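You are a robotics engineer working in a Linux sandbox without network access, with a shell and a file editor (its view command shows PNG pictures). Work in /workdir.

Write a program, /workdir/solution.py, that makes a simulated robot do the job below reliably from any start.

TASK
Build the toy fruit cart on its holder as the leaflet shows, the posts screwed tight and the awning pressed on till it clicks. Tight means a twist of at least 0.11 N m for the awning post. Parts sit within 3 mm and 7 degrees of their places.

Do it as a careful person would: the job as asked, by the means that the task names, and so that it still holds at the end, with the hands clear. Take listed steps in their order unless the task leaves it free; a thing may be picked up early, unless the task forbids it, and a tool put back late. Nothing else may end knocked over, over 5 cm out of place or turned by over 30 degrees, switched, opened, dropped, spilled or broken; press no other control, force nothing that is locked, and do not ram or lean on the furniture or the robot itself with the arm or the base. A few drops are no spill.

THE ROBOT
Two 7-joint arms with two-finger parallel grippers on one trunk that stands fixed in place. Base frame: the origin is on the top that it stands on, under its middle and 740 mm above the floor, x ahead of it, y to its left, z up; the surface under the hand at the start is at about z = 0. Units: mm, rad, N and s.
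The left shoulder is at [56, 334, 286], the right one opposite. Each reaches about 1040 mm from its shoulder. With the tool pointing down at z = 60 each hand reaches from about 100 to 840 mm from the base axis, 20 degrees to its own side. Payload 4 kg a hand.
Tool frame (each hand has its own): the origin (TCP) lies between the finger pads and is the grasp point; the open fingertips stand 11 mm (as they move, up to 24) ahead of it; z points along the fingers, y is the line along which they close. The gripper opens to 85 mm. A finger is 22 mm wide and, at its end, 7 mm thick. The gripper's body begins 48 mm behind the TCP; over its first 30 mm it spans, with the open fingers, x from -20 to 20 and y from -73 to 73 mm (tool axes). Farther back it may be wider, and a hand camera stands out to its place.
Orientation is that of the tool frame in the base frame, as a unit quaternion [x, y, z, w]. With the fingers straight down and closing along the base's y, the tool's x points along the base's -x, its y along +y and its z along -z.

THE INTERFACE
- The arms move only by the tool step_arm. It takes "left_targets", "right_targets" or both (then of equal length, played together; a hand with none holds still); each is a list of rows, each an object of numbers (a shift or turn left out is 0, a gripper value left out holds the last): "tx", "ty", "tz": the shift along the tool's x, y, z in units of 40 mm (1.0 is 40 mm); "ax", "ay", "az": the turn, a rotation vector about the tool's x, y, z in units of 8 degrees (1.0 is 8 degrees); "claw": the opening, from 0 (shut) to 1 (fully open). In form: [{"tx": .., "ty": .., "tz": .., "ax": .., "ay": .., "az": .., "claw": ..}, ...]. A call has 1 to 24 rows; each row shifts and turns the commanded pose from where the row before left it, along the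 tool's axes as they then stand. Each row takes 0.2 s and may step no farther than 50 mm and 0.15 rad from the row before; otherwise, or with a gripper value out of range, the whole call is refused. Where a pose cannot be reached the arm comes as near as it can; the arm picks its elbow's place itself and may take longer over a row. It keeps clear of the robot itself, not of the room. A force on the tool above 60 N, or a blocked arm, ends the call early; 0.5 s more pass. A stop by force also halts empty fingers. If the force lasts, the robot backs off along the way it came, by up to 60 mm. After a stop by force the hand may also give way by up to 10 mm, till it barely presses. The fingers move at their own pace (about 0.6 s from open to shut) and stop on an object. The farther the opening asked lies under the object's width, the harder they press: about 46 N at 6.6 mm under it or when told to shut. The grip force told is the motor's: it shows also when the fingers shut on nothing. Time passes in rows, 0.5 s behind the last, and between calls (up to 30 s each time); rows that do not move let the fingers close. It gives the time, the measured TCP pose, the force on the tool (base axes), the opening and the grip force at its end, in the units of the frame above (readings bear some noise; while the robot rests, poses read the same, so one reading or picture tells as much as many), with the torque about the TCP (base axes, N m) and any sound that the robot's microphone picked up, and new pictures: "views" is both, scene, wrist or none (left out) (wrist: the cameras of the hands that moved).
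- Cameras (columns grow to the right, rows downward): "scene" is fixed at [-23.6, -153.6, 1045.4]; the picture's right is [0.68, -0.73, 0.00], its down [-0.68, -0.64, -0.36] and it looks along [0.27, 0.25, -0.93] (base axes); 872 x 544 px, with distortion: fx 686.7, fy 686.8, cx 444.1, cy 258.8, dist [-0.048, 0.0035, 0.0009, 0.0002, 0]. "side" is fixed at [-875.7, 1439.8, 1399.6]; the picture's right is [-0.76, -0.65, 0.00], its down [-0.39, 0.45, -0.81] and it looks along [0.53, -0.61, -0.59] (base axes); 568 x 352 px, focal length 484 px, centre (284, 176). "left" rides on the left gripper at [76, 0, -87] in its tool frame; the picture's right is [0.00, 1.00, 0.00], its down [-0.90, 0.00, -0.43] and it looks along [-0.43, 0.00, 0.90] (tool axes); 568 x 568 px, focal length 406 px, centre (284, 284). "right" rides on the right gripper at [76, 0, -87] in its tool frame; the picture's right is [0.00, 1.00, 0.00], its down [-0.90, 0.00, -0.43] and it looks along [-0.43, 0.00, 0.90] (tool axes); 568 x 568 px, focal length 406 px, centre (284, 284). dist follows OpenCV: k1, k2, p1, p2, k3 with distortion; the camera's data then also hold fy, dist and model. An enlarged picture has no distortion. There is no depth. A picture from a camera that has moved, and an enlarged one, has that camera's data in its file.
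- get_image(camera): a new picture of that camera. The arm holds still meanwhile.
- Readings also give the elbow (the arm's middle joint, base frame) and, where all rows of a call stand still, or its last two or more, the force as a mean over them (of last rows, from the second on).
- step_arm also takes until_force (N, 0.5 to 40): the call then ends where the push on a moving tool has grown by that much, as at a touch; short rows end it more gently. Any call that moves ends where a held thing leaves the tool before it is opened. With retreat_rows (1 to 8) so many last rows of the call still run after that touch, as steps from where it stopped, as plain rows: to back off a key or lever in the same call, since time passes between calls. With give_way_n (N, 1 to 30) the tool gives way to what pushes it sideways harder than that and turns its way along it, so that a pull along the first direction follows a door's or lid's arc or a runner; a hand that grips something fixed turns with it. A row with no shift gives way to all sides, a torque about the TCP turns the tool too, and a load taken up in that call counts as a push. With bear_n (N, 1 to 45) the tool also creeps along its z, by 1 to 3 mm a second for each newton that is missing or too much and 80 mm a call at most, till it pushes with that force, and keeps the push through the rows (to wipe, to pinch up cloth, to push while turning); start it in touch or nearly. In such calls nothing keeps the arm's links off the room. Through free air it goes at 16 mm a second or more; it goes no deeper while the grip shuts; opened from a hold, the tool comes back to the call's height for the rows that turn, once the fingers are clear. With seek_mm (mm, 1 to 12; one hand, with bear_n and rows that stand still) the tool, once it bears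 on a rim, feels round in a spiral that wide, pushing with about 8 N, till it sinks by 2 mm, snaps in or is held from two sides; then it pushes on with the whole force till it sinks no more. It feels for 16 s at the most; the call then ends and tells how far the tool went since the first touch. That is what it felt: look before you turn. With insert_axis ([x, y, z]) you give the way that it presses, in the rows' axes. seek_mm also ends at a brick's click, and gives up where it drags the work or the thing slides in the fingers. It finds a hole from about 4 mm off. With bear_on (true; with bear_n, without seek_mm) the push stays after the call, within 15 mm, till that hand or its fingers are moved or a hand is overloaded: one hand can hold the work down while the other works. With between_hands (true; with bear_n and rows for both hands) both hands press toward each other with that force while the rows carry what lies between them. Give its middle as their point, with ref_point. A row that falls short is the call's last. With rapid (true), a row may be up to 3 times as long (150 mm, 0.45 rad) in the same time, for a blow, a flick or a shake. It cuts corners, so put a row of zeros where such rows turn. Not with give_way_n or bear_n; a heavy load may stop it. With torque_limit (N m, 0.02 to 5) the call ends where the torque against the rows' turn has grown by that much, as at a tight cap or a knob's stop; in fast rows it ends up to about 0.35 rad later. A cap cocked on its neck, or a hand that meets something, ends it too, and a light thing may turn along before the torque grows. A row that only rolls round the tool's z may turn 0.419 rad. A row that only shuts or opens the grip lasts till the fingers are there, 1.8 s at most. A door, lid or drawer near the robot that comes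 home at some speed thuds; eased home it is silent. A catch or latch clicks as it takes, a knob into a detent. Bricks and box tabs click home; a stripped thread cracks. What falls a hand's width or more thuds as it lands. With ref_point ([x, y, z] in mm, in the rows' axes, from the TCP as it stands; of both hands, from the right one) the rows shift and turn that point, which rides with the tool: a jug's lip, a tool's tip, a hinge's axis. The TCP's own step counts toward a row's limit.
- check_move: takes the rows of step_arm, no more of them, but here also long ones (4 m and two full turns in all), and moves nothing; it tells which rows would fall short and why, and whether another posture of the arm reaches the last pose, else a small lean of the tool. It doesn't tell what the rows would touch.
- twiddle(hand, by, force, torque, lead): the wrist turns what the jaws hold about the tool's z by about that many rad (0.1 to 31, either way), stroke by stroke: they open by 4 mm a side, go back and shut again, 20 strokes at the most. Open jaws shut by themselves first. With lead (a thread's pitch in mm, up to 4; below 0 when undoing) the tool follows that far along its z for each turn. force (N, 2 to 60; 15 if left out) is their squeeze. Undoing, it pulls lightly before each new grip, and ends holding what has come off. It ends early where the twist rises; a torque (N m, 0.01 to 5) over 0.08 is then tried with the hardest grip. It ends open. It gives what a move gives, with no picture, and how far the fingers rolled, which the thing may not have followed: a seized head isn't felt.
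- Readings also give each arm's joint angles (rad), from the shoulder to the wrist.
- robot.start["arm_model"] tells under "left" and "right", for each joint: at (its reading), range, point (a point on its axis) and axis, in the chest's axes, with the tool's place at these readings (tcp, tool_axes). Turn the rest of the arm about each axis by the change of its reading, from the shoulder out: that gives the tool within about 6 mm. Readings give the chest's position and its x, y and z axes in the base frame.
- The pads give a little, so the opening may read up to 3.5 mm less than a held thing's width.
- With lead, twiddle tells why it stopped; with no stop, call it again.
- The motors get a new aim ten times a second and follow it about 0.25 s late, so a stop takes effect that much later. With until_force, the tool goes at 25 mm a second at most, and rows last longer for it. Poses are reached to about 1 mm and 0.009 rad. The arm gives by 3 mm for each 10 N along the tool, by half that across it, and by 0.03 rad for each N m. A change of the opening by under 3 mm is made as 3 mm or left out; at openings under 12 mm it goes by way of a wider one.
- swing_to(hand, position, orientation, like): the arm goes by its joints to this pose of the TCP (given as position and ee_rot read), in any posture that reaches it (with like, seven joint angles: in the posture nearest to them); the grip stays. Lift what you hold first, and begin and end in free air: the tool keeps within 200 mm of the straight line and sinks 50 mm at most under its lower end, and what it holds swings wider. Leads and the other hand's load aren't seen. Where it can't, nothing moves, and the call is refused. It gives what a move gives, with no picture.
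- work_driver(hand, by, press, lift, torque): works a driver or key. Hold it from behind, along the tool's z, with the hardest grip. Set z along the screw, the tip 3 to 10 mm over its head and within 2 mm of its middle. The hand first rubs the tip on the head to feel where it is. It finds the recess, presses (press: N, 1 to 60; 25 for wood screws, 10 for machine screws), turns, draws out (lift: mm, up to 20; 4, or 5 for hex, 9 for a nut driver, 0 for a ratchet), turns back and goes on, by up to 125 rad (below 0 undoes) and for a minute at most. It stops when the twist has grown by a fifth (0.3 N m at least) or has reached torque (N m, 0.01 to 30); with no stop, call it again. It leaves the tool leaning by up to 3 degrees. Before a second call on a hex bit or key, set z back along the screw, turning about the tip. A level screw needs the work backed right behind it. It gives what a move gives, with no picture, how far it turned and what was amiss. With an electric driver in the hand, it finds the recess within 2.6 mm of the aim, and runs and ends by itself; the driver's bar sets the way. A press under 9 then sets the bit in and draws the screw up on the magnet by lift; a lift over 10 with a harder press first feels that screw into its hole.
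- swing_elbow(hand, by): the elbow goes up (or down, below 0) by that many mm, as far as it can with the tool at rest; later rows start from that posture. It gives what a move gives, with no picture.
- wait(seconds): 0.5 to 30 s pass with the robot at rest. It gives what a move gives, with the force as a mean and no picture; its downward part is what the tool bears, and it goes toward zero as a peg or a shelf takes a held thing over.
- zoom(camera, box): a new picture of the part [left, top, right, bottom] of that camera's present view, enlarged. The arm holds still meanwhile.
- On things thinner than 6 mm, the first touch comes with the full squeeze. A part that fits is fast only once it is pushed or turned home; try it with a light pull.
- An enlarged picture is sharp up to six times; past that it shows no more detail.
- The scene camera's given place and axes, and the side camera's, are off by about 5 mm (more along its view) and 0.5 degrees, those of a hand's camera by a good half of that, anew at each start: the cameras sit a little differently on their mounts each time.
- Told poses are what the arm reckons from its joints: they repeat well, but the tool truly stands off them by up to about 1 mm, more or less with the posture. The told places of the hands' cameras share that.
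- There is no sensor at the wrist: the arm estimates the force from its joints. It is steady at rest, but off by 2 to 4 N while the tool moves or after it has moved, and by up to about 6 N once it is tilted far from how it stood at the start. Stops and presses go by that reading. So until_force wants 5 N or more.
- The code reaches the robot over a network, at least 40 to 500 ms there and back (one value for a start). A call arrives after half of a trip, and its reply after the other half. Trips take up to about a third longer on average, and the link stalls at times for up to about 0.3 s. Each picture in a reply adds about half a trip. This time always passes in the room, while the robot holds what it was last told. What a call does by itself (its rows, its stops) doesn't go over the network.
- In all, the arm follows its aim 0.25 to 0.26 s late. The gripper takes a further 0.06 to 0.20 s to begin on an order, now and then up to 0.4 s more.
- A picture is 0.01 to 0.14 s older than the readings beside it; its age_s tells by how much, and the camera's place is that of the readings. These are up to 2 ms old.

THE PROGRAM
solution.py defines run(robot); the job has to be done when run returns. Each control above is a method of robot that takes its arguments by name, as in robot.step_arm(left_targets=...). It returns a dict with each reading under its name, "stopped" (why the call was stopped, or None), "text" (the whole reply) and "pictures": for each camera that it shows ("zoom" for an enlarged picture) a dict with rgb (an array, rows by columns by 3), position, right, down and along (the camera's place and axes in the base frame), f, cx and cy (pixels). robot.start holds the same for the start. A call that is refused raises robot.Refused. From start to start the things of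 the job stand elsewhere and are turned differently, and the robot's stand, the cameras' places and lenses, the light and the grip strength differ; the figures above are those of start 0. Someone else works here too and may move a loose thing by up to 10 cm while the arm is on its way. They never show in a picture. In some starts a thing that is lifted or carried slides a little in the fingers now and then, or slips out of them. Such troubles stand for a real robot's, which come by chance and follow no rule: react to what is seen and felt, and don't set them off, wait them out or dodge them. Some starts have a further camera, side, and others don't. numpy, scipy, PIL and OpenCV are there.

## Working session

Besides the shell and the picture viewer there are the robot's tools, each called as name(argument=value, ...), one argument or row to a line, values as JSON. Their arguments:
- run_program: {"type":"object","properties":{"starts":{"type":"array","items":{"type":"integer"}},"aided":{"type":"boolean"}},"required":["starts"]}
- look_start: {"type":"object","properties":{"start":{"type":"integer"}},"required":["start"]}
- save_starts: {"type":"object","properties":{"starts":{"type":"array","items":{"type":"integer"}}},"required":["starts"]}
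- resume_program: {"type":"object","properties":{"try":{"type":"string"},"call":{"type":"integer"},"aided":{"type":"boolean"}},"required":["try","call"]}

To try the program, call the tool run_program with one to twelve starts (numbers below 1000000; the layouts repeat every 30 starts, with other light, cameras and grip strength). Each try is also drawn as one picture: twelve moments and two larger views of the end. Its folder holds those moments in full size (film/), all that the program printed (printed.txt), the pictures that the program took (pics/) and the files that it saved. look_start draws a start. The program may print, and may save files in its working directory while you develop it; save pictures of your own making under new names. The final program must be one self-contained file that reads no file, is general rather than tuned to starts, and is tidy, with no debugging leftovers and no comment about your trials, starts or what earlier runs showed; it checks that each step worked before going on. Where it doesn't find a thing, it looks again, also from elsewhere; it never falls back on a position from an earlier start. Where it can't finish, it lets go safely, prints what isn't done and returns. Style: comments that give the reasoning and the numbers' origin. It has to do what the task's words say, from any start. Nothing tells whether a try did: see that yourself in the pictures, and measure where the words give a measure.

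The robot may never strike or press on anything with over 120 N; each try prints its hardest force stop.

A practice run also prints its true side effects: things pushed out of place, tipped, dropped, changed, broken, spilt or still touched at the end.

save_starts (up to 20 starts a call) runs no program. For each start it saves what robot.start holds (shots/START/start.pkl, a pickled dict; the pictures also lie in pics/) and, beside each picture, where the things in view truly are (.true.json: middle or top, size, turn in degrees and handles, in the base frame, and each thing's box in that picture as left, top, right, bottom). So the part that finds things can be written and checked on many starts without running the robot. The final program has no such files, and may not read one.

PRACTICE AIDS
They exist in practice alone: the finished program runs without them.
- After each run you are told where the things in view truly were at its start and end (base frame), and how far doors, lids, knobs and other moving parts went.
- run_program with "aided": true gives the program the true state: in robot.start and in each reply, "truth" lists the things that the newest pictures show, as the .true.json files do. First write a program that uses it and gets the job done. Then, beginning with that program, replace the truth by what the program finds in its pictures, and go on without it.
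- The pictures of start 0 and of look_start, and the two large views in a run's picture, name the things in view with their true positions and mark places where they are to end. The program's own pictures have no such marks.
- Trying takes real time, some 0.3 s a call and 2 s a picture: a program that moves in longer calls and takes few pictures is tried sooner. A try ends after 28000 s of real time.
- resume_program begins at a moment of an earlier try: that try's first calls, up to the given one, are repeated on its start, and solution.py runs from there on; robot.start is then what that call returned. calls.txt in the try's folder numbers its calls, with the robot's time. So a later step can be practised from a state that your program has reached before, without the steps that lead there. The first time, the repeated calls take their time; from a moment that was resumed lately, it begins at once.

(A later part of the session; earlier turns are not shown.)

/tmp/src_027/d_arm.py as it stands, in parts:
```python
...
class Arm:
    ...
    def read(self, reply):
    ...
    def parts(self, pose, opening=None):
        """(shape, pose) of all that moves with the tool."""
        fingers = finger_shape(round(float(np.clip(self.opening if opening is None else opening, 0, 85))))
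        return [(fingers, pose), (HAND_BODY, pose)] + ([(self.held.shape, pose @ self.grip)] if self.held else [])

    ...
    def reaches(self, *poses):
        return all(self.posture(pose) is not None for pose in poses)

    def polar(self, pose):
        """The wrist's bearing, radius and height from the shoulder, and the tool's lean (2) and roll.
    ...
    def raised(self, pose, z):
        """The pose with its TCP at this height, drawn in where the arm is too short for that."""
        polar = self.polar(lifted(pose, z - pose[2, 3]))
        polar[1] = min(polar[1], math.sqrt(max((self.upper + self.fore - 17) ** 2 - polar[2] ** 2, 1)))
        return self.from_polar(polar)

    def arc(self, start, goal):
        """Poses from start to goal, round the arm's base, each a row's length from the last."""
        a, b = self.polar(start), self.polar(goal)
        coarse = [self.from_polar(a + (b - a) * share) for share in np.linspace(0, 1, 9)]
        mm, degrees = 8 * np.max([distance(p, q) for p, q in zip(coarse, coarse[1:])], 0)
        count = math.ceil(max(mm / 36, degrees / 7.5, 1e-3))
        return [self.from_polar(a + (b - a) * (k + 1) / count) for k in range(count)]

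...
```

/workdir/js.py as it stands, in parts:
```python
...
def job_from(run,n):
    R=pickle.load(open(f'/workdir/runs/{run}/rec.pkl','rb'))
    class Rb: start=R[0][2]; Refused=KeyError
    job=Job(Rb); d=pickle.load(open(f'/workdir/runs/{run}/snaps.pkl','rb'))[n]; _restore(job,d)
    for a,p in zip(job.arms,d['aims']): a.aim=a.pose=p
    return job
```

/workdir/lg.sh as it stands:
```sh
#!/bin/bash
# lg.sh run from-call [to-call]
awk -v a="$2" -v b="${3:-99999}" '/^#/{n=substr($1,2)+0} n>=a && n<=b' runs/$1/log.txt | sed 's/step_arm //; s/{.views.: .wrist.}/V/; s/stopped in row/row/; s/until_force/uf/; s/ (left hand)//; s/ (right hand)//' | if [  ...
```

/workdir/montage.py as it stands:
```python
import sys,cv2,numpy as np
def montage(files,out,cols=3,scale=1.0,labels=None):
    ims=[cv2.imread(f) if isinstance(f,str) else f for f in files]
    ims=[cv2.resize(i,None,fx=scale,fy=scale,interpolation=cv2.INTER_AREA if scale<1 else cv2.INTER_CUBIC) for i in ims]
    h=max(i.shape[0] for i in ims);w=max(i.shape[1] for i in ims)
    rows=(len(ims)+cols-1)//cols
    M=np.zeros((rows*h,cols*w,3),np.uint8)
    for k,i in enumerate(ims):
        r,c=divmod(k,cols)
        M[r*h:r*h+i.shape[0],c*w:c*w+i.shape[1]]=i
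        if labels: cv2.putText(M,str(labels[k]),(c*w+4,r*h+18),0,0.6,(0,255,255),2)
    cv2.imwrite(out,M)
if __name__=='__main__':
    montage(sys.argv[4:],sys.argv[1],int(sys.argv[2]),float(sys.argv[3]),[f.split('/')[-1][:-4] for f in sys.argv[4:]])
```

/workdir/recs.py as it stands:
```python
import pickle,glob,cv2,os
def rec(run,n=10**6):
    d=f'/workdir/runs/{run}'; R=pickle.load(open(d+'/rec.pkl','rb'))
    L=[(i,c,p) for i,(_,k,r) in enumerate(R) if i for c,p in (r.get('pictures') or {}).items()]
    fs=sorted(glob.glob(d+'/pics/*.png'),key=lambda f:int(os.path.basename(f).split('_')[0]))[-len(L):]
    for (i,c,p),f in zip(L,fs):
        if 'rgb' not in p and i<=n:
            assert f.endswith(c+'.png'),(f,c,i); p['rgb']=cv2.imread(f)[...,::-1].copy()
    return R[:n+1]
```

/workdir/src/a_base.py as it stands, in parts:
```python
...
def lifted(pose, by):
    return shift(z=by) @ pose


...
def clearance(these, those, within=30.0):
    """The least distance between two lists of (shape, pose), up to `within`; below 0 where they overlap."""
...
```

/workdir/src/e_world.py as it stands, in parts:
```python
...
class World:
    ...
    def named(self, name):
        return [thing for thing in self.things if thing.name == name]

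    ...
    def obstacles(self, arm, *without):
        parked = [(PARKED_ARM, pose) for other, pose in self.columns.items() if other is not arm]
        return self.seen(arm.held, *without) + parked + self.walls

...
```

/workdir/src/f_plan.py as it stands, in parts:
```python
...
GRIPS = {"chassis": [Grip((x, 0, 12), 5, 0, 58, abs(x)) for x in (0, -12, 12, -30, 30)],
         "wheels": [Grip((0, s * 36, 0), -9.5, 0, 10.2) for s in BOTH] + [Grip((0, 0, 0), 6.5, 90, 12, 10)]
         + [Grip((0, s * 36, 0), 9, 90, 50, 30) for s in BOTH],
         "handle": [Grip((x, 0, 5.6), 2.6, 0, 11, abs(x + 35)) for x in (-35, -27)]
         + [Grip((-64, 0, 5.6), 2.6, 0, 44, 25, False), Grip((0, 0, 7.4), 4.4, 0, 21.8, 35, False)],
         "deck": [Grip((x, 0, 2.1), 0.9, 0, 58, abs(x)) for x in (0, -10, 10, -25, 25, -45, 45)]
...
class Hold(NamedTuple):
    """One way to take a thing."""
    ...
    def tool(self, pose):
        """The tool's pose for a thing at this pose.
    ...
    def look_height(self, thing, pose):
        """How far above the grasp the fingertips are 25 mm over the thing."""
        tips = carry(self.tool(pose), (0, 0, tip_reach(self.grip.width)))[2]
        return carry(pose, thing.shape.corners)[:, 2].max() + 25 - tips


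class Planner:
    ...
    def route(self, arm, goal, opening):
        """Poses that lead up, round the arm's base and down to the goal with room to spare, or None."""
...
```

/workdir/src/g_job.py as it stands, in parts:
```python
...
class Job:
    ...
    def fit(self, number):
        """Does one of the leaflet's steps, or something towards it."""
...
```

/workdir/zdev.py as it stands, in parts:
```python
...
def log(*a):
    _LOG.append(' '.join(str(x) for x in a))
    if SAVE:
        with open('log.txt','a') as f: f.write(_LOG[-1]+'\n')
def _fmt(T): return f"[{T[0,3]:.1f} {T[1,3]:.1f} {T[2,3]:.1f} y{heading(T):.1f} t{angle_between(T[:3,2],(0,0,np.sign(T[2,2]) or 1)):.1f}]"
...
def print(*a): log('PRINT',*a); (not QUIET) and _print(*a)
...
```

```bash
cd /workdir && cat sf.py; cat dev.py | head -60; cat js.py
```

```text
# show fits of a run: sf.py run fit fit ...
from dev import *
from rp import replay
run=sys.argv[1]; c=f'/tmp/fits_{run}.pkl'
G=replay(run,int(os.environ.get("N",10**6)),keep=[int(k.rstrip("f")) for k in sys.argv[2:]]); ims=[]
for k in sys.argv[2:]:
    shape,p,views,others=G['_FITS'][int(k.rstrip('f'))]
    if k.endswith('f'): im=bgr(views[0].rgb); draw(im,shape,p,views[0],others); ims.append(im)
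    else: ims.append(crop(shape,p,views[0],others,600))
montage(ims,'v/a.png',2 if len(ims)<5 else 3,1 if len(ims)<5 else 0.75,sys.argv[2:])
import os
os.environ['OMP_NUM_THREADS']='1'; os.environ['OPENBLAS_NUM_THREADS']='1'
import glob,pickle,time,sys,re,json
for _p in sorted(glob.glob('/workdir/src/*.py')): exec(compile(open(_p).read(),_p,'exec'))
from truth import truth
from montage import montage
np.set_printoptions(precision=2,suppress=True,linewidth=180)
NAMES={'cart chassis':'chassis','wheel set':'wheels','pull handle':'handle','cart deck':'deck','purple fruit punnet':'purple','orange fruit punnet':'orange','green fruit punnet':'green','fruit sign':'sign','awning post':'post','striped awning':'awning','sign rest':'sign rest','wheel rest':'wheel rest','leaflet':'leaflet','taped carton':'carton'}
def tpose(t):
    n=NAMES[t['name']]; x,y,z=t['centre']; P=shift(x,y,0)@turn(z=t.get('yaw') or 0)
    if n=='handle': P=P@shift(33)
    if n=='wheels': P=P@shift(z=z-0.5)
    if n=='sign': P=P@shift(z=4)
    return n,P
def tthings(s): return [tpose(t) for t in truth(s%30)]
def told(p):
    T=np.eye(4); T[:3,:3]=Rotation.from_matrix(np.c_[p['right'],p['down'],p['along']]).as_matrix(); T[:3,3]=p['position']; return T
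def toolpose(r,h):
    T=np.eye(4); T[:3,:3]=Rotation.from_quat(r[h+'_ee_rot']).as_matrix(); T[:3,3]=r[h+'_position']; return T
SURVEYS={int(d.split('start')[1]):d for d in sorted(glob.glob('/workdir/runs/009_*')+glob.glob('/workdir/runs/010_*'))}
def load(s,n): return pickle.load(open(f'{SURVEYS[s]}/{n}.pkl','rb'))
def bgr(im): return np.ascontiguousarray(np.clip(im,0,255).astype(np.uint8)[...,::-1])
from recs import rec
def latest():
    d={}
    for p in sorted(glob.glob('/workdir/runs/*/rec.pkl')):
        r=p.split('/')[-2]
        if 'SNAP=(' not in open(p.replace('rec.pkl','solution.py')).read(): d[int(r.split('start')[1])]=r
    return d
class RB: pass
def survey_views(run,n=8):
    R=rec(run,20); rb=RB(); rb.start=R[0][2]; arms={h:Arm(rb,h) for h in('left','right')}; views=[]
    for name,k,r in R[1:]:
        for h,p in (r.get('pictures') or {}).items():
            if h=='scene':
                views.append(View(p,camera_of(p))); return list(arms.values()),views
            if h in arms: arms[h].read(r); views.append(arms[h].view(r))
    return list(arms.values()),views
def draw(im,shape,p,v,others=(),z=1,o=(0,0),reach=1):
    e=Edges(shape,p,v,others,reach); m=e.misses(p)
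    for q,w,mm in zip(v.project(carry(p,e.points)),e.weight,m):
        cv2.circle(im,(int((q[0]-o[0])*z*16-8),int((q[1]-o[1])*z*16-8)),18,(0,255,0) if w>0.1 and abs(mm)<0.4 else (0,160,255) if w>0.1 else (255,0,255),-1,cv2.LINE_AA,4)
def crop(shape,p,v,others=(),size=500):
    q=v.project(carry(p,shape.corners)); a=np.clip(q.min(0)-12,0,v.size-2).astype(int); b=np.clip(q.max(0)+12,a+2,v.size).astype(int); z=size/(b-a).max()
    im=cv2.resize(bgr(v.rgb)[a[1]:b[1],a[0]:b[0]],None,fx=z,fy=z,interpolation=cv2.INTER_CUBIC); draw(im,shape,p,v,others,z,a); return im
# a job restored from a snapshot, with the current code, no robot
import os; os.environ['OMP_NUM_THREADS']='1'; os.environ['OPENBLAS_NUM_THREADS']='1'
import pickle,numpy as np,time
exec(compile(open('/workdir/solution.py').read(),'/workdir/solution.py','exec'))
SAVE=False; print=_print
def job_from(run,n):
    R=pickle.load(open(f'/workdir/runs/{run}/rec.pkl','rb'))
    class Rb: start=R[0][2]; Refused=KeyError
    job=Job(Rb); d=pickle.load(open(f'/workdir/runs/{run}/snaps.pkl','rb'))[n]; _restore(job,d)
    for a,p in zip(job.arms,d['aims']): a.aim=a.pose=p
    return job
```

```bash
cd /workdir && cat rp.py; cp runs/033_start16/solution.py /tmp/sol33.py; time N=297 python3 sf.py 033_start16 157 158 159 160
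```

```text
# offline replay of a run with the solution that made it (or the current one): gives G (its globals) with _FITS
import sys,os,pickle
os.environ['OMP_NUM_THREADS']='1'; os.environ['OPENBLAS_NUM_THREADS']='1'
def replay(run,n=10**6,current=False,keep=None):
    G={'__name__':'sol'}
    p='/workdir/solution.py' if current else f'/workdir/runs/{run}/solution.py'
    exec(compile(open(p).read(),p,'exec'),G)
    G['REPLAY']=(run,n); G['SAVE']=False; G['QUIET']=True; G['KEEP']=keep
    class Refused(Exception): pass
    class End(BaseException): pass
    class R:
        def __getattr__(s,n):
            def f(**k): raise End()
            return f
    r=R(); r.Refused=Refused
    try: G['run'](r)
    except End: pass
    return G
real	0m36.870s
user	0m36.266s
sys	0m0.939s
```

View /workdir/v/a.png

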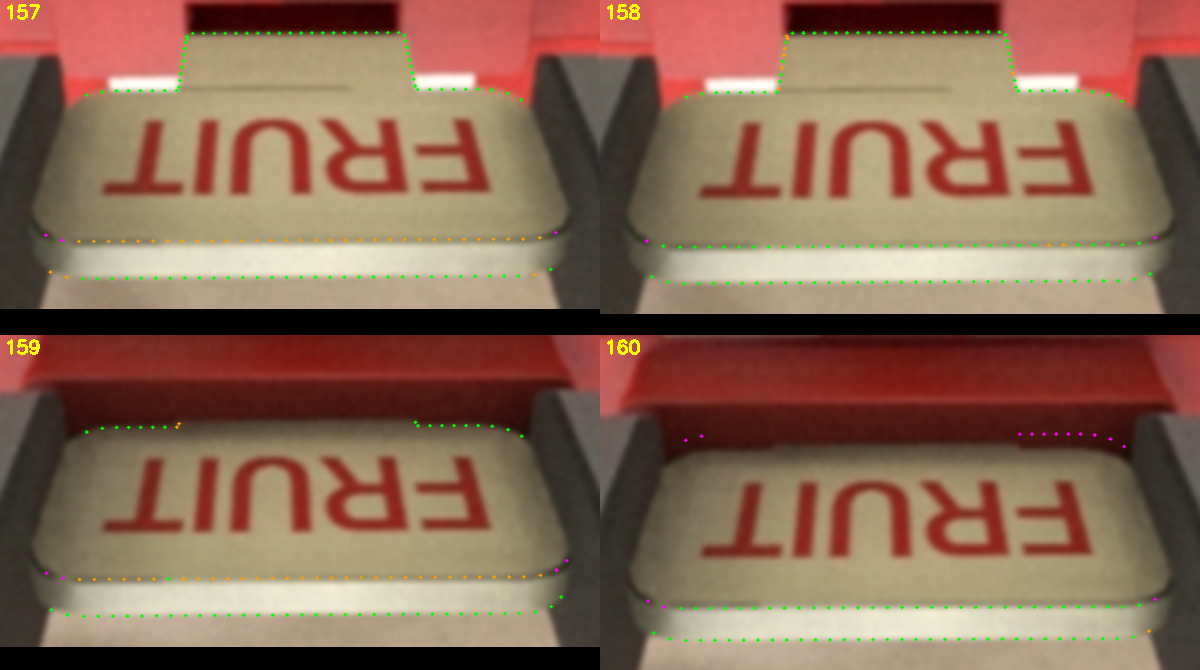

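```bash
cd /workdir && cat > sl.py <<'E'
import glob,re,sys,collections
rows=[]
for p in sorted(glob.glob('runs/02[7-9]_*/log.txt')+glob.glob('runs/0[3-9]*_*/log.txt')):
    run=p.split('/')[1]
    if len(sys.argv)>1 and run<sys.argv[1]: continue
    L=open(p).read().split('\n'); ctx='';n=0;k=0;last=''
    for i,l in enumerate(L):
        if l.startswith('#'): n=l.split()[0]; last=l
        if l.startswith('== '): ctx=l.split()[1]; k=0
        if l.startswith('   see_load') and i+1<len(L) and L[i+1].startswith('   swung'):
            def ps(l):
                m=re.search(r'(\w+) \[.*d\[(.*)\] share (\S+) score (\S+) fit(\d+)',l); return m[1],[float(x) for x in m[2].split()],float(m[3]),float(m[4]),m[5]
            a=ps(l); b=ps(L[i+1]); k+=1
            rows.append((run,n,ctx,k,a,b))
c=collections.Counter(); t=collections.Counter()
for run,n,ctx,k,a,b in rows:
    t[a[0]]+=1
    if b[3]>=1.2*a[3] and b[2]>0.4:
        c[a[0]]+=1
        if a[0]!='sign' or (ctx=='aim' and k==1 and abs(b[1][4])<3): print(run,n,ctx,k,a[0],'firm',[round(a[1][j],1) for j in (0,2,4)],a[2],a[3],'loose',[round(b[1][j],1) for j in (0,2,4)],b[2],b[3],'f',a[4])
print({k:(c[k],t[k]) for k in t})
E
python3 sl.py | head -70
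```

```text
032_start7 #280 set_down 1 post firm [-1.5, -0.2, 0.8] 0.47 0.19 loose [-3.7, 1.0, 0.5] 0.62 0.28 f 149
033_start12 #40 set_down 1 deck firm [-0.1, 0.7, 0.3] 0.78 0.24 loose [-0.2, 1.9, -0.1] 0.93 0.33 f 2
033_start14 #39 set_down 1 wheels firm [-0.3, -0.4, -0.1] 0.83 0.36 loose [-1.1, -1.8, 2.3] 0.84 0.45 f 2
033_start22 #133 aim 1 deck firm [0.7, 0.2, 0.5] 0.87 0.29 loose [2.4, 0.1, -0.0] 0.97 0.4 f 52
{'sign': (24, 98), 'wheels': (1, 65), 'chassis': (0, 34), 'handle': (0, 40), 'deck': (2, 32), 'post': (1, 193), 'purple': (0, 30), 'orange': (0, 29), 'green': (0, 27), 'awning': (0, 27)}
```

```bash
cd /workdir && cat >> sl.py <<'E'
if len(sys.argv)<2:
  print('big')
  for run,n,ctx,k,a,b in rows:
    if a[0]!='sign' and (max(abs(x) for x in a[1][:3])>1.5 or abs(a[1][4])>1.5 or a[2]<0.6): print(run,n,ctx,k,a[0],'firm',[round(a[1][j],1) for j in (0,1,2,4)],a[2],a[3],'loose',[round(b[1][j],1) for j in (0,2,4)],b[2],b[3],'f',a[4])
E
python3 sl.py | sed -n '/big/,$p' | head -50; grep -l "slipped" runs/*/log.txt | xargs grep -L INJECTED | tr '\n' ' '; grep -h "TROUBLE.*slipped" $(grep -l "slipped" runs/*/log.txt | xargs grep -L INJECTED) | sort | uniq -c
```

```text
big
032_start2 #213 insert 1 deck firm [0.3, -0.5, 0.0, 0.3] 0.51 0.24 loose [0.3, 0.1, 0.3] 0.5 0.24 f 119
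032_start2 #1130 set_down 1 post firm [-0.1, 1.5, 0.0, 0.0] 0.97 0.44 loose [-0.7, 1.0, -0.4] 0.99 0.45 f 468
032_start2 #1273 set_down 1 post firm [-0.3, 1.6, 0.0, 0.2] 0.99 0.45 loose [-0.8, 0.8, -0.1] 0.97 0.45 f 520
032_start2 #1702 set_down 1 post firm [-0.0, 1.7, 0.1, 0.1] 0.97 0.42 loose [-0.6, 1.2, -0.5] 0.96 0.41 f 676
032_start7 #225 aim 1 deck firm [-1.8, 0.2, -0.2, -0.1] 0.99 0.36 loose [-1.9, -0.3, -0.1] 0.99 0.37 f 122
032_start7 #230 insert 1 deck firm [-0.0, 0.1, 0.2, -0.1] 0.55 0.28 loose [-0.0, 0.4, -0.1] 0.55 0.28 f 127
032_start7 #280 set_down 1 post firm [-1.5, 0.3, -0.2, 0.8] 0.47 0.19 loose [-3.7, 1.0, 0.5] 0.62 0.28 f 149
032_start7 #301 aim 1 post firm [0.8, -0.1, 0.2, 0.1] 0.49 0.18 loose [3.1, 2.5, -1.8] 0.66 0.2 f 160
032_start7 #303 aim 2 post firm [0.3, 0.4, 0.1, -0.1] 0.4 0.17 loose [-0.4, 1.1, 0.2] 0.43 0.18 f 163
032_start7 #306 insert 1 post firm [0.2, 0.3, 0.1, -0.1] 0.28 0.13 loose [-0.1, 0.4, -0.0] 0.31 0.14 f 175
032_start7 #345 set_down 1 purple firm [-1.5, 1.7, -0.2, -0.3] 0.8 0.37 loose [-1.6, 0.1, -0.4] 0.8 0.38 f 199
032_start7 #431 aim 1 green firm [1.8, 0.5, 0.4, 0.6] 0.85 0.41 loose [1.3, 0.8, 1.1] 0.84 0.43 f 257
032_start7 #464 aim 1 awning firm [-1.5, 0.3, 0.1, -0.2] 0.97 0.59 loose [-1.6, 0.2, -0.1] 0.97 0.6 f 281
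033_start12 #127 aim 2 handle firm [0.0, -0.1, -0.1, 0.0] 0.47 0.33 loose [0.2, -0.6, 0.3] 0.48 0.33 f 54
033_start12 #130 insert 1 handle firm [-0.1, -0.1, -0.1, 0.1] 0.45 0.32 loose [-0.0, -0.5, 0.3] 0.47 0.32 f 66
033_start12 #135 wriggle 1 handle firm [0.4, 0.0, -0.1, 0.1] 0.39 0.25 loose [0.8, -1.0, 0.4] 0.35 0.22 f 78
033_start12 #154 insert 1 deck firm [-0.1, -0.3, 0.1, 0.1] 0.51 0.26 loose [-0.2, 0.2, 0.1] 0.51 0.26 f 102
033_start12 #190 aim 1 post firm [0.6, -1.4, 0.1, 0.1] 0.54 0.23 loose [1.2, 4.9, -1.3] 0.62 0.24 f 115
033_start12 #192 aim 2 post firm [0.4, 0.1, 0.1, -0.1] 0.51 0.22 loose [0.6, 0.2, -0.1] 0.52 0.22 f 118
033_start12 #195 insert 1 post firm [-0.2, 0.1, -0.1, 0.2] 0.52 0.23 loose [-0.1, -0.4, 0.1] 0.55 0.23 f 120
033_start12 #221 aim 2 purple firm [0.0, -0.2, -0.1, -0.1] 0.54 0.29 loose [0.5, -0.7, -0.7] 0.53 0.28 f 128
033_start12 #259 insert 1 green firm [-0.0, 0.1, -0.2, -0.0] 0.57 0.26 loose [0.1, -0.7, 0.6] 0.6 0.26 f 150
033_start14 #93 insert 1 wheels firm [0.1, 0.2, -0.0, 0.0] 0.56 0.26 loose [1.0, -0.2, -1.3] 0.57 0.28 f 42
033_start14 #108 aim 2 handle firm [0.1, 0.0, -0.2, -0.2] 0.53 0.33 loose [0.6, -1.4, 0.4] 0.53 0.36 f 49
033_start14 #111 insert 1 handle firm [0.1, -0.2, -0.2, 0.0] 0.54 0.34 loose [0.5, -1.1, 0.5] 0.5 0.35 f 51
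033_start14 #116 wriggle 1 handle firm [0.1, 0.2, -0.2, 0.4] 0.4 0.28 loose [0.3, -1.1, 0.8] 0.36 0.26 f 53
033_start14 #135 insert 1 deck firm [0.1, -0.3, 0.1, -0.0] 0.53 0.31 loose [0.1, 0.2, -0.1] 0.53 0.31 f 77
033_start14 #169 aim 1 post firm [0.7, -0.1, 0.1, 0.1] 0.47 0.21 loose [3.7, 1.5, -2.4] 0.46 0.21 f 90
033_start14 #171 aim 2 post firm [0.0, -0.2, 0.0, 0.1] 0.57 0.23 loose [-0.6, 0.7, 0.4] 0.58 0.23 f 103
033_start14 #174 insert 1 post firm [0.2, 0.1, 0.1, 0.1] 0.36 0.18 loose [0.2, 0.1, 0.1] 0.38 0.18 f 105
033_start14 #230 aim 2 green firm [0.3, 0.1, 0.0, 0.3] 0.48 0.26 loose [0.5, -0.1, 0.1] 0.46 0.26 f 143
033_start14 #233 insert 1 green firm [0.1, 0.1, -0.2, 0.3] 0.56 0.26 loose [-0.5, -0.2, 3.8] 0.57 0.28 f 155
033_start15 #168 aim 1 post firm [0.6, 0.7, 0.1, 0.1] 0.57 0.23 loose [2.1, 3.4, -1.6] 0.67 0.25 f 70
033_start15 #170 aim 2 post firm [0.1, 0.2, 0.1, -0.2] 0.49 0.2 loose [-0.4, 0.8, 0.0] 0.49 0.2 f 73
033_start15 #173 insert 1 post firm [-0.3, 0.2, -0.1, 0.1] 0.34 0.16 loose [-0.9, 0.6, 0.4] 0.33 0.16 f 85
033_start15 #195 aim 1 purple firm [-2.0, -0.4, -0.4, 0.0] 0.91 0.46 loose [-2.3, -0.3, 0.4] 0.9 0.48 f 104
033_start15 #235 insert 1 green firm [-0.0, -0.6, -0.1, 0.1] 0.59 0.28 loose [-0.2, -0.7, 2.8] 0.64 0.25 f 129
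033_start16 #75 insert 1 wheels firm [-0.3, -0.1, -0.1, -0.1] 0.55 0.28 loose [-0.2, -0.3, -0.1] 0.55 0.29 f 26
033_start16 #87 aim 1 handle firm [2.1, 0.7, 0.1, -0.1] 0.89 0.5 loose [2.3, -0.1, -0.0] 0.89 0.51 f 30
033_start16 #111 aim 1 deck firm [1.7, 0.5, -0.0, 0.0] 0.93 0.33 loose [1.9, -0.1, -0.0] 0.93 0.35 f 46
033_start16 #116 insert 1 deck firm [0.1, -0.3, -0.2, -0.1] 0.55 0.28 loose [0.1, -0.4, -0.1] 0.54 0.28 f 51
033_start16 #132 insert 1 post firm [-0.2, -0.1, -0.0, -0.2] 0.58 0.24 loose [-0.7, 0.5, -0.0] 0.54 0.24 f 60
033_start16 #177 aim 2 post firm [-0.2, 0.2, -0.0, 0.1] 0.41 0.16 loose [-1.4, 1.1, 0.6] 0.4 0.17 f 79
033_start16 #180 insert 1 post firm [0.1, -0.1, 0.1, 0.2] 0.27 0.14 loose [-1.2, 1.4, 0.7] 0.26 0.15 f 91
033_start16 #259 insert 1 green firm [0.1, -0.1, -0.1, 0.4] 0.55 0.24 loose [-1.1, 0.3, 5.0] 0.6 0.28 f 137
033_start17 #44 aim 1 chassis firm [1.0, -1.8, -0.2, 0.1] 0.9 0.38 loose [1.1, -0.3, 0.1] 0.9 0.38 f 3
033_start17 #58 aim 1 wheels firm [0.8, -1.9, -0.1, 0.2] 0.8 0.44 loose [1.2, -0.4, 0.2] 0.78 0.47 f 12
033_start17 #119 insert 1 deck firm [0.3, 0.0, -0.1, 0.1] 0.54 0.26 loose [0.3, -0.2, 0.1] 0.54 0.26 f 51
033_start17 #161 aim 2 post firm [-0.1, 0.1, -0.0, 0.2] 0.47 0.22 loose [-0.8, 0.6, 0.5] 0.53 0.22 f 67
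runs/018_start9/log.txt runs/026_start0/log.txt runs/027_start0/log.txt runs/027_start8/log.txt runs/029_start8/log.txt runs/033_start15/log.txt runs/033_start16/log.txt runs/033_start19/log.txt       2 !! TROUBLE the chassis slipped out of the fingers
      4 !! TROUBLE the post slipped out of the fingers
      1 !! TROUBLE the purple slipped out of the fingers
```

```bash
cd /workdir && cat > pk.py <<'E'
# list insertions with more than one lowering: heights of the TCP at each touch
import glob,re,sys
for p in sorted(glob.glob('runs/*/log.txt')):
    run=p.split('/')[1]
    if run<sys.argv[1]: continue
    L=open(p).read().split('\n'); cur=None
    for l in L:
        if l.startswith('== insert'): cur=[l.split()[2],[],None]
        elif cur and l.startswith('#') and 'until_force' in l:
            m=re.search(r'\[(\S+) (\S+) (\S+) y',l); cur[1].append((float(m[1]),float(m[2]),float(m[3]),'T' if 'TOUCH' in l else '')); cur[2]=cur[2] or l.split()[0]
        elif cur and (l.startswith('== ') and 'wriggle' not in l or 'sits_right' in l):
            z=cur[1]
            if len(z)>(2 if cur[0]=='handle' else 1) and cur[0] not in sys.argv[2:]: print(run,cur[2],cur[0],' '.join(f"({x-z[0][0]:.1f},{y-z[0][1]:.1f},{h-z[-1][2]:.1f}{t})" for x,y,h,t in z),l[:10])
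            cur=None
E
python3 pk.py 027 sign | head -50
```

```text
027_start0 #100 handle (0.0,0.0,25.1) (0.3,0.7,2.9T) (0.5,1.4,0.0)    sits_ri
027_start1 #195 purple (0.0,0.0,4.7T) (0.1,-0.2,4.7T) (1.3,-0.8,0.0T)    sits_ri
029_start8 #84 purple (0.0,0.0,4.1T) (0.0,-0.2,4.4T) (-0.3,-0.4,0.0T)    sits_ri
032_start7 #397 orange (0.0,0.0,4.7T) (0.1,0.3,4.7T) (0.0,-0.8,0.0T)    sits_ri
033_start12 #238 orange (0.0,0.0,4.9T) (-0.2,0.4,4.5T) (0.6,0.7,0.0T)    sits_ri
033_start12 #255 green (0.0,0.0,5.2T) (0.3,-0.2,5.2T) (0.2,0.6,0.0T)    sits_ri
033_start15 #216 orange (0.0,0.0,4.7T) (-0.4,0.5,4.7T) (0.2,0.9,5.1T) (0.3,0.9,0.0T)    sits_ri
033_start16 #255 green (0.0,0.0,4.7T) (-0.7,1.2,4.7T) (-0.7,0.2,0.0T)    sits_ri
033_start17 #188 purple (0.0,0.0,4.7T) (-0.4,-0.3,4.3T) (-0.5,-0.6,0.0)    sits_ri
033_start17 #209 orange (0.0,0.0,4.8T) (-0.4,0.2,4.6T) (0.8,0.5,4.8T) (0.9,0.6,4.7T) (-1.7,0.7,4.4T) (-1.8,0.3,4.5T) (0.0,0.1,0.0T)    sits_ri
033_start19 #202 purple (0.0,0.0,4.5T) (-0.8,0.3,0.0T)    sits_ri
033_start19 #235 orange (0.0,0.0,4.7T) (-0.6,0.7,0.0T)    sits_ri
033_start21 #233 orange (0.0,0.0,4.4T) (-0.1,-0.3,0.0)    sits_ri
```

```bash
cd /workdir && for r in "12 106 118" "19 186 193"; do set -- $r; echo "--- $1"; ./lg.sh 033_start$1 $2 $3 | cut -c1-150 | head -24; done; echo; grep -h "^== \(move_aside\|take\|fit\|find_again\)" runs/033_start21/log.txt | head -12 | cut -c1-150; grep -h "^== \(move_aside\|take\|fit\|find_again\)" runs/033_start14/log.txt | head -8 | cut -c1-150
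```

```text
--- 12
#106 swing_to left n0  t=281 [489.1 239.7 791.5 y168.5 t59.9] w13.7 F[0.5 0.1 3.3]  
#107 swing_to right n0  t=285 [319.8 -189.9 380.1 y-89.9 t0.3] w85.1 F[0.8 1.1 1.1]  
#108 right n24  t=291 [241.1 214.3 65.5 y-97.4 t0.3] w24.7 F[0.1 0.9 0. ]  
#109 right n2 V t=292 [241.0 214.7 66.2 y-97.4 t0.4] w24.7 F[ 0.5  0.9 -0.9]  
   sight handle [251.7 252.9 -0.2 y81.3 t0.1] d[ 6.52  4.67 -0.22  0.06 -0.07 -1.28] share 0.00 score 0.01 fit39
== find_again handle[244.4 248.3 0.0 y82.6 t0.0]
== find_near handle[244.4 248.3 0.0 y82.6 t0.0] 
#110 right n24  t=297 [273.2 179.5 230.0 y134.1 t0.3] w85.1 F[ 1.  -0.1  0.8]  
#111 right n3 V t=299 [275.1 177.2 229.9 y126.9 t0.3] w85.1 F[0.4 0.1 0. ]  
#112 right n19 V t=303 [254.3 259.1 229.6 y-108.3 t0.1] w85.1 F[0.8 1.2 0.5]  
#113 right n24  t=310 [189.2 205.0 395.8 y16.6 t0.2] w85.1 F[1.4 0.8 1.3]  
#114 right n7 V t=312 [189.6 204.8 230.5 y16.4 t0.2] w85.1 F[0.3 1.5 1.4]  
   fits handle [184.9 240.6 0.2 y78.1 t0.3] d[-0.72 -0.73 -2.97  0.63  3.82  1.84] share 0.87 score 0.45 fit40
   fits handle [184.8 240.4 14.5 y78.2 t2.6] d[-0.62 -0.54 -4.99  3.12  3.23  2.02] share 0.89 score 0.41 fit41
   fits handle [170.9 176.1 11.2 y-102.7 t3.1] d[-0.23 -0.5  -5.77  1.87  1.22  1.06] share 0.29 score 0.13 fit42
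   fits handle [171.2 176.8 -1.4 y-102.9 t3.7] d[-0.53 -0.41 -2.79  3.48  1.62  0.91] share 0.30 score 0.14 fit43
   fits handle [147.4 216.4 -0.9 y166.0 t5.7] d[ 0.23  0.11 -1.94 -4.24  1.33 -0.58] share 0.00 score 0.01 fit44
   find_near handle [184.9 240.6 0.2 y78.1 t0.2] d[-0.07  0.02  0.23 -0.06 -0.23 -0.04] share 0.87 score 0.46 fit45
== fit 3
== take handle[184.9 240.6 0.2 y78.1 t0.2] right lean0 pitch0 flip180 ((-35, 0, 5.6), 2.6, 0, 11) o25
!! TROUBLE there is no clear way for the hand
PRINT Trouble: there is no clear way for the hand
== inspect
#115 right n24  t=322 [388.5 54.0 230.3 y-158.0 t0.2] w85.1 F[ 0.2 -0.3  0.3]   cpu5
--- 19
#186 right n24  t=707 [321.4 -187.8 379.8 y-141.8 t0.2] w20.5 F[-0.9  1.9  1.4]  
#187 right n2  t=708 [319.8 -189.4 379.9 y-134.9 t0.2] w20.5 F[-1.2 -1.3  1.5]  
#188 swing_to right n0  t=713 [488.4 -238.6 790.6 y-168.1 t60.1] w20.5 F[-2.1 -0.1  1. ]  
#189 swing_to left n0  t=717 [319.8 190.0 380.2 y89.9 t0.3] w19.6 F[0.1 0.1 0.1]  
#190 left n24  t=722 [217.7 -284.7 288.8 y-52.1 t0.3] w57.6 F[0.  0.3 0.4]  
#191 left n8 V t=725 [224.4 -305.6 78.3 y-52.1 t0.3] w57.6 F[-0.4  0.5  1.2]  
   sight purple [225.3 -307.4 -0.8 y125.6 t0.9] d[ 2.03 -2.16 -0.76 -0.83 -0.25 -2.13] share 0.55 score 0.24 fit86
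   sight purple [224.8 -306.7 0.6 y-141.4 t0.3] d[-0.5   0.57  1.31  0.55  0.22  3.08] share 0.94 score 0.62 fit87
== fit 7
== take purple[224.8 -306.7 0.6 y-141.4 t0.3] left lean0 pitch0 flip0 ((0, 0, 12.5), 0, 0, 44) o58
!! TROUBLE there is no clear way for the hand
PRINT Trouble: there is no clear way for the hand
== inspect
== fit 7
== take purple[224.8 -306.7 0.6 y-141.4 t0.3] left lean8 pitch0 flip180 ((0, 0, 12.5), 0, 0, 44) o58
#192 left n19 V t=732 [227.0 -305.5 77.3 y38.4 t8.4] w57.6 F[ 0.2 -0.3  0.4]   cpu3
   sight purple [224.6 -306.8 0.5 y-141.2 t0.4] d[-0.25 -0.03  0.52 -0.24 -0.26  0.15] share 0.89 score 0.56 fit88
   sight purple [223.3 -307.1 0.7 y-49.7 t3.4] d[-0.43  0.07  0.1  -1.57  3.18  1.49] share 0.58 score 0.20 fit89
#193 left n1  t=734 [226.3 -305.6 64.9 y38.4 t8.1] w57.6 F[-0.9  0.   0.7]  

== move_aside chassis[301.7 248.4 -0.0 y93.3 t0.0]
== take chassis[301.7 248.4 -0.0 y93.3 t0.0] right lean0 pitch0 flip0 ((0, 0, 12), 5, 0, 58) o72
== move_aside chassis[304.2 243.3 0.2 y-86.5 t0.1]
== take chassis[304.2 243.3 0.2 y-86.5 t0.1] right lean0 pitch0 flip0 ((0, 0, 12), 5, 0, 58) o72
== move_aside purple[392.8 49.2 -0.0 y-1.7 t0.0]
== take purple[392.8 49.2 -0.0 y-1.7 t0.0] right lean0 pitch0 flip0 ((0, 0, 12.5), 0, 0, 44) o58
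== fit 0
== take chassis[270.4 240.7 0.5 y45.3 t0.2] right lean0 pitch0 flip0 ((0, 0, 12), 5, 0, 58) o72
== fit 1
== take wheels[420.5 476.0 24.9 y86.5 t0.0] left lean0 pitch0 flip0 ((0, -36, 0), -9.5, 0, 10.2) o24.2
== fit 2
== take wheels[192.6 357.1 24.9 y162.8 t0.0] right lean-8 pitch0 flip0 ((0, 36, 0), -9.5, 0, 10.2) o24.2
== move_aside wheels[331.2 99.6 24.9 y89.1 t0.0]
== take wheels[331.2 99.6 24.9 y89.1 t0.0] left lean0 pitch0 flip0 ((0, -36, 0), -9.5, 0, 10.2) o24.2
== move_aside purple[284.3 -25.7 -0.0 y41.4 t0.0]
== take purple[284.3 -25.7 -0.0 y41.4 t0.0] left lean0 pitch0 flip0 ((0, 0, 12.5), 0, 0, 44) o58
== find_again purple[284.3 -25.7 -0.0 y41.4 t0.0]
== fit 0
== take chassis[311.6 295.9 0.0 y84.5 t0.0] left lean-8 pitch0 flip0 ((0, 0, 12), 5, 0, 58) o72
== fit 0
```

```bash
cd /workdir && cat > r1.py <<'E'
exec(open('js.py').read())
for run,n,name,num in (('033_start19',191,'purple',7),('033_start12',114,'handle',3)):
    job=job_from(run,n); th=job.world.named(name)[0]; arm=job.arm
    for arm_ in job.arms: pass
    grip=GRIPS[name][0]
    hold=Hold(arm,grip,0 if n==191 else 180,0,0,grip.width+14)
    goal=lifted(hold.tool(th.pose),hold.look_height(th,th.pose))
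    print(run,arm.name,_fmt(arm.aim),arm.polar(arm.aim),_fmt(goal),arm.polar(goal), job.planner.route(arm,goal,85 if n==114 else 58) is not None)
    obs=job.world.obstacles(arm)
    for z in range(70,440,40):
        a,b=arm.raised(arm.aim,z),arm.raised(goal,z); leg=arm.arc(a,b)
        print(z,'reach',[int(arm.reaches(p)) for p in leg[::3]],'room a %.0f b %.0f'%(clearance(arm.parts(a,85),obs,20),clearance(arm.parts(b,85),obs,20)),'min %.0f'%min(clearance(arm.parts(p,85),obs,20) for p in leg))
E
python3 r1.py 2>&1 | head -40
```

```text
033_start19 left [224.2 -305.5 78.0 y127.9 t0.2] [-75.61 656.08 101.7    0.2   -0.05  23.46] [224.7 -306.5 77.5 y38.6 t0.3] [-75.48 655.94 101.15  -0.03  -0.28 294.11] False
70 reach [1, 1, 1, 1, 1, 1, 1, 1, 1, 1, 1, 1, 1] room a 20 b 20 min -1
110 reach [1, 1, 1, 1, 1, 1, 1, 1, 1, 1, 1, 1, 1] room a 20 b 20 min -2
150 reach [1, 1, 1, 1, 1, 1, 1, 1, 1, 1, 1, 1, 1] room a 20 b 20 min -8
190 reach [1, 1, 1, 1, 1, 1, 1, 1, 1, 1, 1, 1, 1] room a 20 b 20 min -8
230 reach [1, 1, 1, 1, 1, 1, 1, 1, 1, 1, 1, 1, 1] room a 20 b 20 min -8
270 reach [1, 1, 1, 1, 1, 1, 1, 1, 1, 1, 1, 1, 1] room a 20 b 20 min -6
310 reach [1, 1, 1, 1, 1, 1, 1, 1, 1, 1, 1, 1, 1] room a 19 b 20 min -7
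350 reach [1, 1, 1, 1, 1, 1, 1, 1, 1, 1, 1, 1, 1] room a 20 b 20 min -5
390 reach [1, 1, 1, 1, 1, 1, 1, 1, 1, 1, 1, 1, 1] room a 20 b 20 min 1
430 reach [0, 0, 0, 0, 0, 0, 0, 0, 0, 0, 0, 0, 0] room a 20 b 20 min 11
033_start12 right [189.5 204.8 230.4 y-163.6 t0.1] [ 76.37 550.91 254.2    0.05   0.12 300.07] [177.6 206.4 64.1 y78.1 t0.2] [ 77.78 549.11  87.86  -0.24   0.01 180.3 ] False
70 reach [1, 1, 1, 1, 1, 1] room a 20 b 20 min 6
110 reach [1, 1, 1, 1, 1, 1] room a 20 b 20 min 6
150 reach [1, 1, 1, 1, 1, 1] room a 20 b 20 min 1
190 reach [1, 1, 1, 1, 1, 1] room a 20 b 20 min 1
230 reach [1, 1, 1, 1, 1, 1] room a 20 b 20 min 1
270 reach [1, 1, 1, 1, 1, 1] room a 20 b 20 min 3
310 reach [1, 1, 1, 1, 1, 1] room a 20 b 20 min 3
350 reach [1, 1, 1, 1, 1, 1] room a 20 b 20 min 3
390 reach [1, 1, 1, 1, 1, 1] room a 20 b 20 min 3
430 reach [0, 0, 0, 0, 0, 0] room a 20 b 20 min 3
```

```bash
cd /workdir && ./lg.sh 033_start15 339 460 | grep -v "^#.*n[0-9]*  t=" | awk '/^   (fits|find_near|look_for)/{split($0,a,"share "); if(a[2]+0<0.55) next} {print}' | cut -c1-140 | head -75
```

```text
!! TROUBLE the sign does not go in
PRINT Trouble: the sign does not go in
== set_down 
#340 right n14 V t=972 [456.2 30.1 63.2 y179.0 t2.9] w58.1 F[1.5 0.2 1.8]  
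   see_load sign [449.9 28.7 19.6 y-90.5 t0.1] d[-0.12 -0.23  0.01  0.02 -0.2   0.13] share 0.68 score 0.32 fit180
   swung sign [448.7 28.5 18.0 y-90.5 t0.7] d[-1.69 -0.01  1.62  0.    0.48  0.09] share 0.71 score 0.32 fit181
#342 right n5 {'uf': 6} t=974 [456.6 31.1 40.8 y179.5 t2.9] w58.1 F[0.7 1.  1.5]  
#345 right n4 V t=978 [456.8 31.1 88.7 y179.4 t2.9] w68.9 F[0.7 1.7 1.2]  
   sight sign [448.1 31.7 0.9 y-90.3 t2.3] d[-3.07  2.08  0.9  -0.27 -2.32 -0.32] share 0.51 score 0.23 fit182
== inspect
== fit 11
== take sign[448.1 31.7 0.9 y-90.3 t2.3] right lean-8 pitch0 flip180 ((0, 0, 25), 7, 90, 57.6) o71.6
#346 right n5 V t=979 [449.3 31.4 86.4 y179.9 t5.8] w71.6 F[2.6 3.1 2.8]  
   sight sign [448.4 31.6 0.8 y-90.4 t2.3] d[-0.54  0.07  0.77 -0.28 -2.27 -0.14] share 0.50 score 0.23 fit183
== find_again sign[448.1 31.7 0.9 y-90.3 t2.3]
== find_near sign[448.1 31.7 0.9 y-90.3 t2.3] 
#347 right n18 V t=984 [458.6 -19.3 230.3 y97.9 t0.2] w85.3 F[0.7 3.1 1.4]  
#348 right n19 V t=988 [485.5 67.7 230.0 y-136.9 t0.3] w85.3 F[ 2.5 -0.2  0.3]  
#349 right n19 V t=993 [397.5 47.0 229.7 y-12.2 t0.4] w85.3 F[2.9 1.4 0.9]  
   fits sign [458.2 31.8 3.6 y-90.8 t89.3] d[ -1.69  -0.77  -4.09   0.43 -13.1   -4.56] share 0.99 score 0.48 fit184
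   fits sign [458.1 31.8 4.0 y89.3 t88.9] d[-0.09  0.54 -2.79 -1.    4.61  2.04] share 0.99 score 0.47 fit185
   fits sign [458.1 31.8 3.9 y-90.8 t89.5] d[ -0.34  -0.51  -4.3  -11.13  -4.33   0.38] share 0.99 score 0.47 fit186
   fits sign [458.2 31.8 3.6 y89.2 t89.3] d[ -1.69  -0.77  -4.09   0.43 -13.1   -4.56] share 0.99 score 0.48 fit189
== fit 11
== move_aside sign[458.2 31.8 3.6 y-90.8 t89.3] sign
== take sign[458.2 31.8 3.6 y-90.8 t89.3] right lean32 pitch89 flip0 ((0, 0, 25), 7, 90, 57.6) o71.6
#350 right n14 V t=1005 [443.1 32.7 48.1 y-1.2 t32.0] w72.4 F[ 1.5  2.4 -0.4]   cpu9
   sight sign [457.8 32.1 4.3 y-90.7 t88.6] d[-0.4   0.25 -0.06  0.93 -2.04  0.14] share 1.00 score 0.65 fit191
#352 right n4 {'uf': 10} t=1008 [442.1 32.7 23.2 y-0.8 t30.3] w72.4 F[0.6 0.1 2.2]  
!! TROUBLE the fingers closed to 30.0 mm on the sign
PRINT Trouble: the fingers closed to 30.0 mm on the sign
== inspect
== fit 11
== move_aside sign[457.8 32.1 4.3 y-90.7 t88.6] sign
== take sign[457.8 32.1 4.3 y-90.7 t88.6] left lean32 pitch91 flip0 ((0, 0, 25), 7, 90, 57.6) o71.6
#361 left n3 V t=1037 [443.4 32.1 48.9 y-1.0 t31.9] w72.4 F[ 0.6 -1.5  1.4]  
   sight sign [455.4 34.6 3.8 y-90.8 t88.7] d[-2.4   2.54 -0.49  0.33  0.09 -0.14] share 0.27 score 0.21 fit192
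== find_again sign[457.8 32.1 4.3 y-90.7 t88.6]
== find_near sign[457.8 32.1 4.3 y-90.7 t88.6] 
#362 left n15 V t=1041 [388.8 13.2 230.0 y16.1 t0.3] w85.3 F[-1.6 -1.3 -1.8]  
#363 left n19 V t=1046 [477.9 0.5 229.9 y141.5 t0.4] w85.3 F[-0.9 -0.5 -0.4]  
#364 left n19 V t=1050 [444.6 83.7 230.3 y-92.5 t0.4] w85.3 F[-0.4 -2.4 -1.3]  
   fits sign [446.6 34.5 4.1 y89.1 t87.3] d[-0.92 -0.54 -3.37  0.69  6.85 -0.52] share 0.98 score 0.45 fit193
   fits sign [446.7 34.6 3.7 y-90.8 t88.5] d[ 0.21 -1.01 -1.83 -2.48 -1.16 -0.33] share 0.98 score 0.46 fit194
   fits sign [446.6 34.5 4.1 y-90.9 t87.3] d[-0.92 -0.54 -3.37  0.69  6.85 -0.52] share 0.98 score 0.45 fit197
== fit 11
== move_aside sign[446.7 34.6 3.7 y-90.8 t88.5] sign
== take sign[446.7 34.6 3.7 y-90.8 t88.5] left lean-16 pitch91 flip180 ((0, 0, 25), 7, 90, 57.6) o71.6
#365 left n20 V t=1063 [427.1 33.2 50.4 y-179.9 t16.0] w72.4 F[ 1.8 -0.6 -0.7]   cpu8
   sight sign [445.7 34.7 4.7 y-90.8 t85.9] d[-0.92  0.14  0.06 -2.15 -2.55 -0.06] share 0.93 score 0.52 fit199
== fit 11
== move_aside sign[445.7 34.7 4.7 y-90.8 t85.9] sign
== take sign[445.7 34.7 4.7 y-90.8 t85.9] left lean32 pitch94 flip0 ((0, 0, 25), 7, 90, 57.6) o71.6
#367 left n13 V t=1081 [430.9 35.1 48.3 y-0.8 t32.0] w72.4 F[ 0.9 -1.7  0. ]  
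   sight sign [446.6 34.7 4.6 y-90.6 t86.9] d[ 0.85 -0.08  0.29  0.04  1.01  0.19] share 0.98 score 0.77 fit200
#369 left n4 {'uf': 10} t=1083 [432.1 34.7 23.5 y-0.9 t32.8] w72.4 F[ 1.  -2.4 -0.6]  
!! TROUBLE the fingers closed to 0.0 mm on the sign
PRINT Trouble: the fingers closed to 0.0 mm on the sign
== inspect
== fit 11
== move_aside sign[446.6 34.7 4.6 y-90.6 t86.9] sign
== take sign[446.6 34.7 4.6 y-90.6 t86.9] left lean-16 pitch93 flip180 ((0, 0, 25), 7, 90, 57.6) o71.6
#374 left n13 V t=1106 [426.5 34.5 50.8 y179.4 t16.4] w72.1 F[ 1.3 -1.8  0.9]  
   sight sign [446.3 35.0 4.7 y-91.4 t86.8] d[-0.3   0.55  0.07 -0.51 -0.14 -0.7 ] share 0.06 score 0.03 fit201
== find_again sign[446.6 34.7 4.6 y-90.6 t86.9]
== find_near sign[446.6 34.7 4.6 y-90.6 t86.9] 
#376 left n6 V t=1114 [377.9 15.7 230.5 y15.5 t0.1] w84.8 F[-1.1 -0.6 -1. ]  
#377 left n19 V t=1118 [466.5 2.1 229.6 y140.8 t0.3] w84.8 F[-1.1 -1.8 -1.5]  
#378 left n19 V t=1123 [434.0 86.1 230.4 y-93.0 t0.1] w84.8 F[-0.3 -1.4 -0.7]  
#380 left n13 V t=1134 [242.6 -11.6 329.8 y38.2 t0.1] w84.8 F[ 1.  -0.9  0.1]  
#382 left n3 V t=1140 [378.4 107.9 329.8 y-134.8 t0.3] w84.8 F[-0.7 -1.5 -0.2]  
#383 left n24 V t=1146 [426.2 61.4 330.6 y63.4 t0.3] w84.8 F[-0.2 -1.2 -2.3]  
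#385 left n3 V t=1153 [502.6 225.9 330.2 y-113.1 t0.3] w84.8 F[ 0.3 -2.6 -0.8]  
== find_near sign[446.6 34.7 4.6 y-90.6 t86.9] 
#387 left n13 V t=1162 [361.9 25.7 229.6 y14.6 t0.3] w84.8 F[ 0.8 -0.9 -0.8]  
```

```bash
cd /workdir && cat mkcases.py
```

```text
# extracts the inputs of every search near a spot: mkcases.py run N
import sys,os,pickle,time
os.environ['OMP_NUM_THREADS']='1'; os.environ['OPENBLAS_NUM_THREADS']='1'
run=sys.argv[1]; n=int(sys.argv[2])
G={'__name__':'sol'}; p=f'/workdir/runs/{run}/solution.py'; exec(compile(open(p).read(),p,'exec'),G)
G['REPLAY']=(run,n); G['SAVE']=False; G['QUIET']=True; G['KEEP']=[]
class End(BaseException): pass
class R:
    class Refused(Exception): pass
    def __getattr__(s,n):
        def f(**k): raise End()
        return f
def nm(sh): return ([k for k,v in G['SHAPES'].items() if v is sh] or [[(s.corners,s.paint,[h.corners for h in s.holes]) for s in sh.solids]+[sh.spacing]])[0]
_t=G['tumbled']; _f=G['Job'].find_near; last={}
def t(shape,views,others,near):
    last['d']=dict(name=nm(shape),near=near,views=[(v.rgb.round().astype('uint8'),v.f,v.centre,v.camera,v.table,[(nm(s),q) for s,q in v.masks]) for v in views],others=[(nm(s),q) for s,q in others])
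    return _t(shape,views,others,near)
def f(self,thing,spot,*a):
    r=_f(self,thing,spot,*a)
    if 'd' in last: pickle.dump(dict(last.pop('d'),found=thing.pose if r else None),open(f'/workdir/cases/{run}_{len(G["_REC"])-1}.pkl','wb'))
    return r
G['tumbled']=t; G['Job'].find_near=f
try: G['run'](R())
except End: pass
print(run,G['_LOG'][-1][:200])
```

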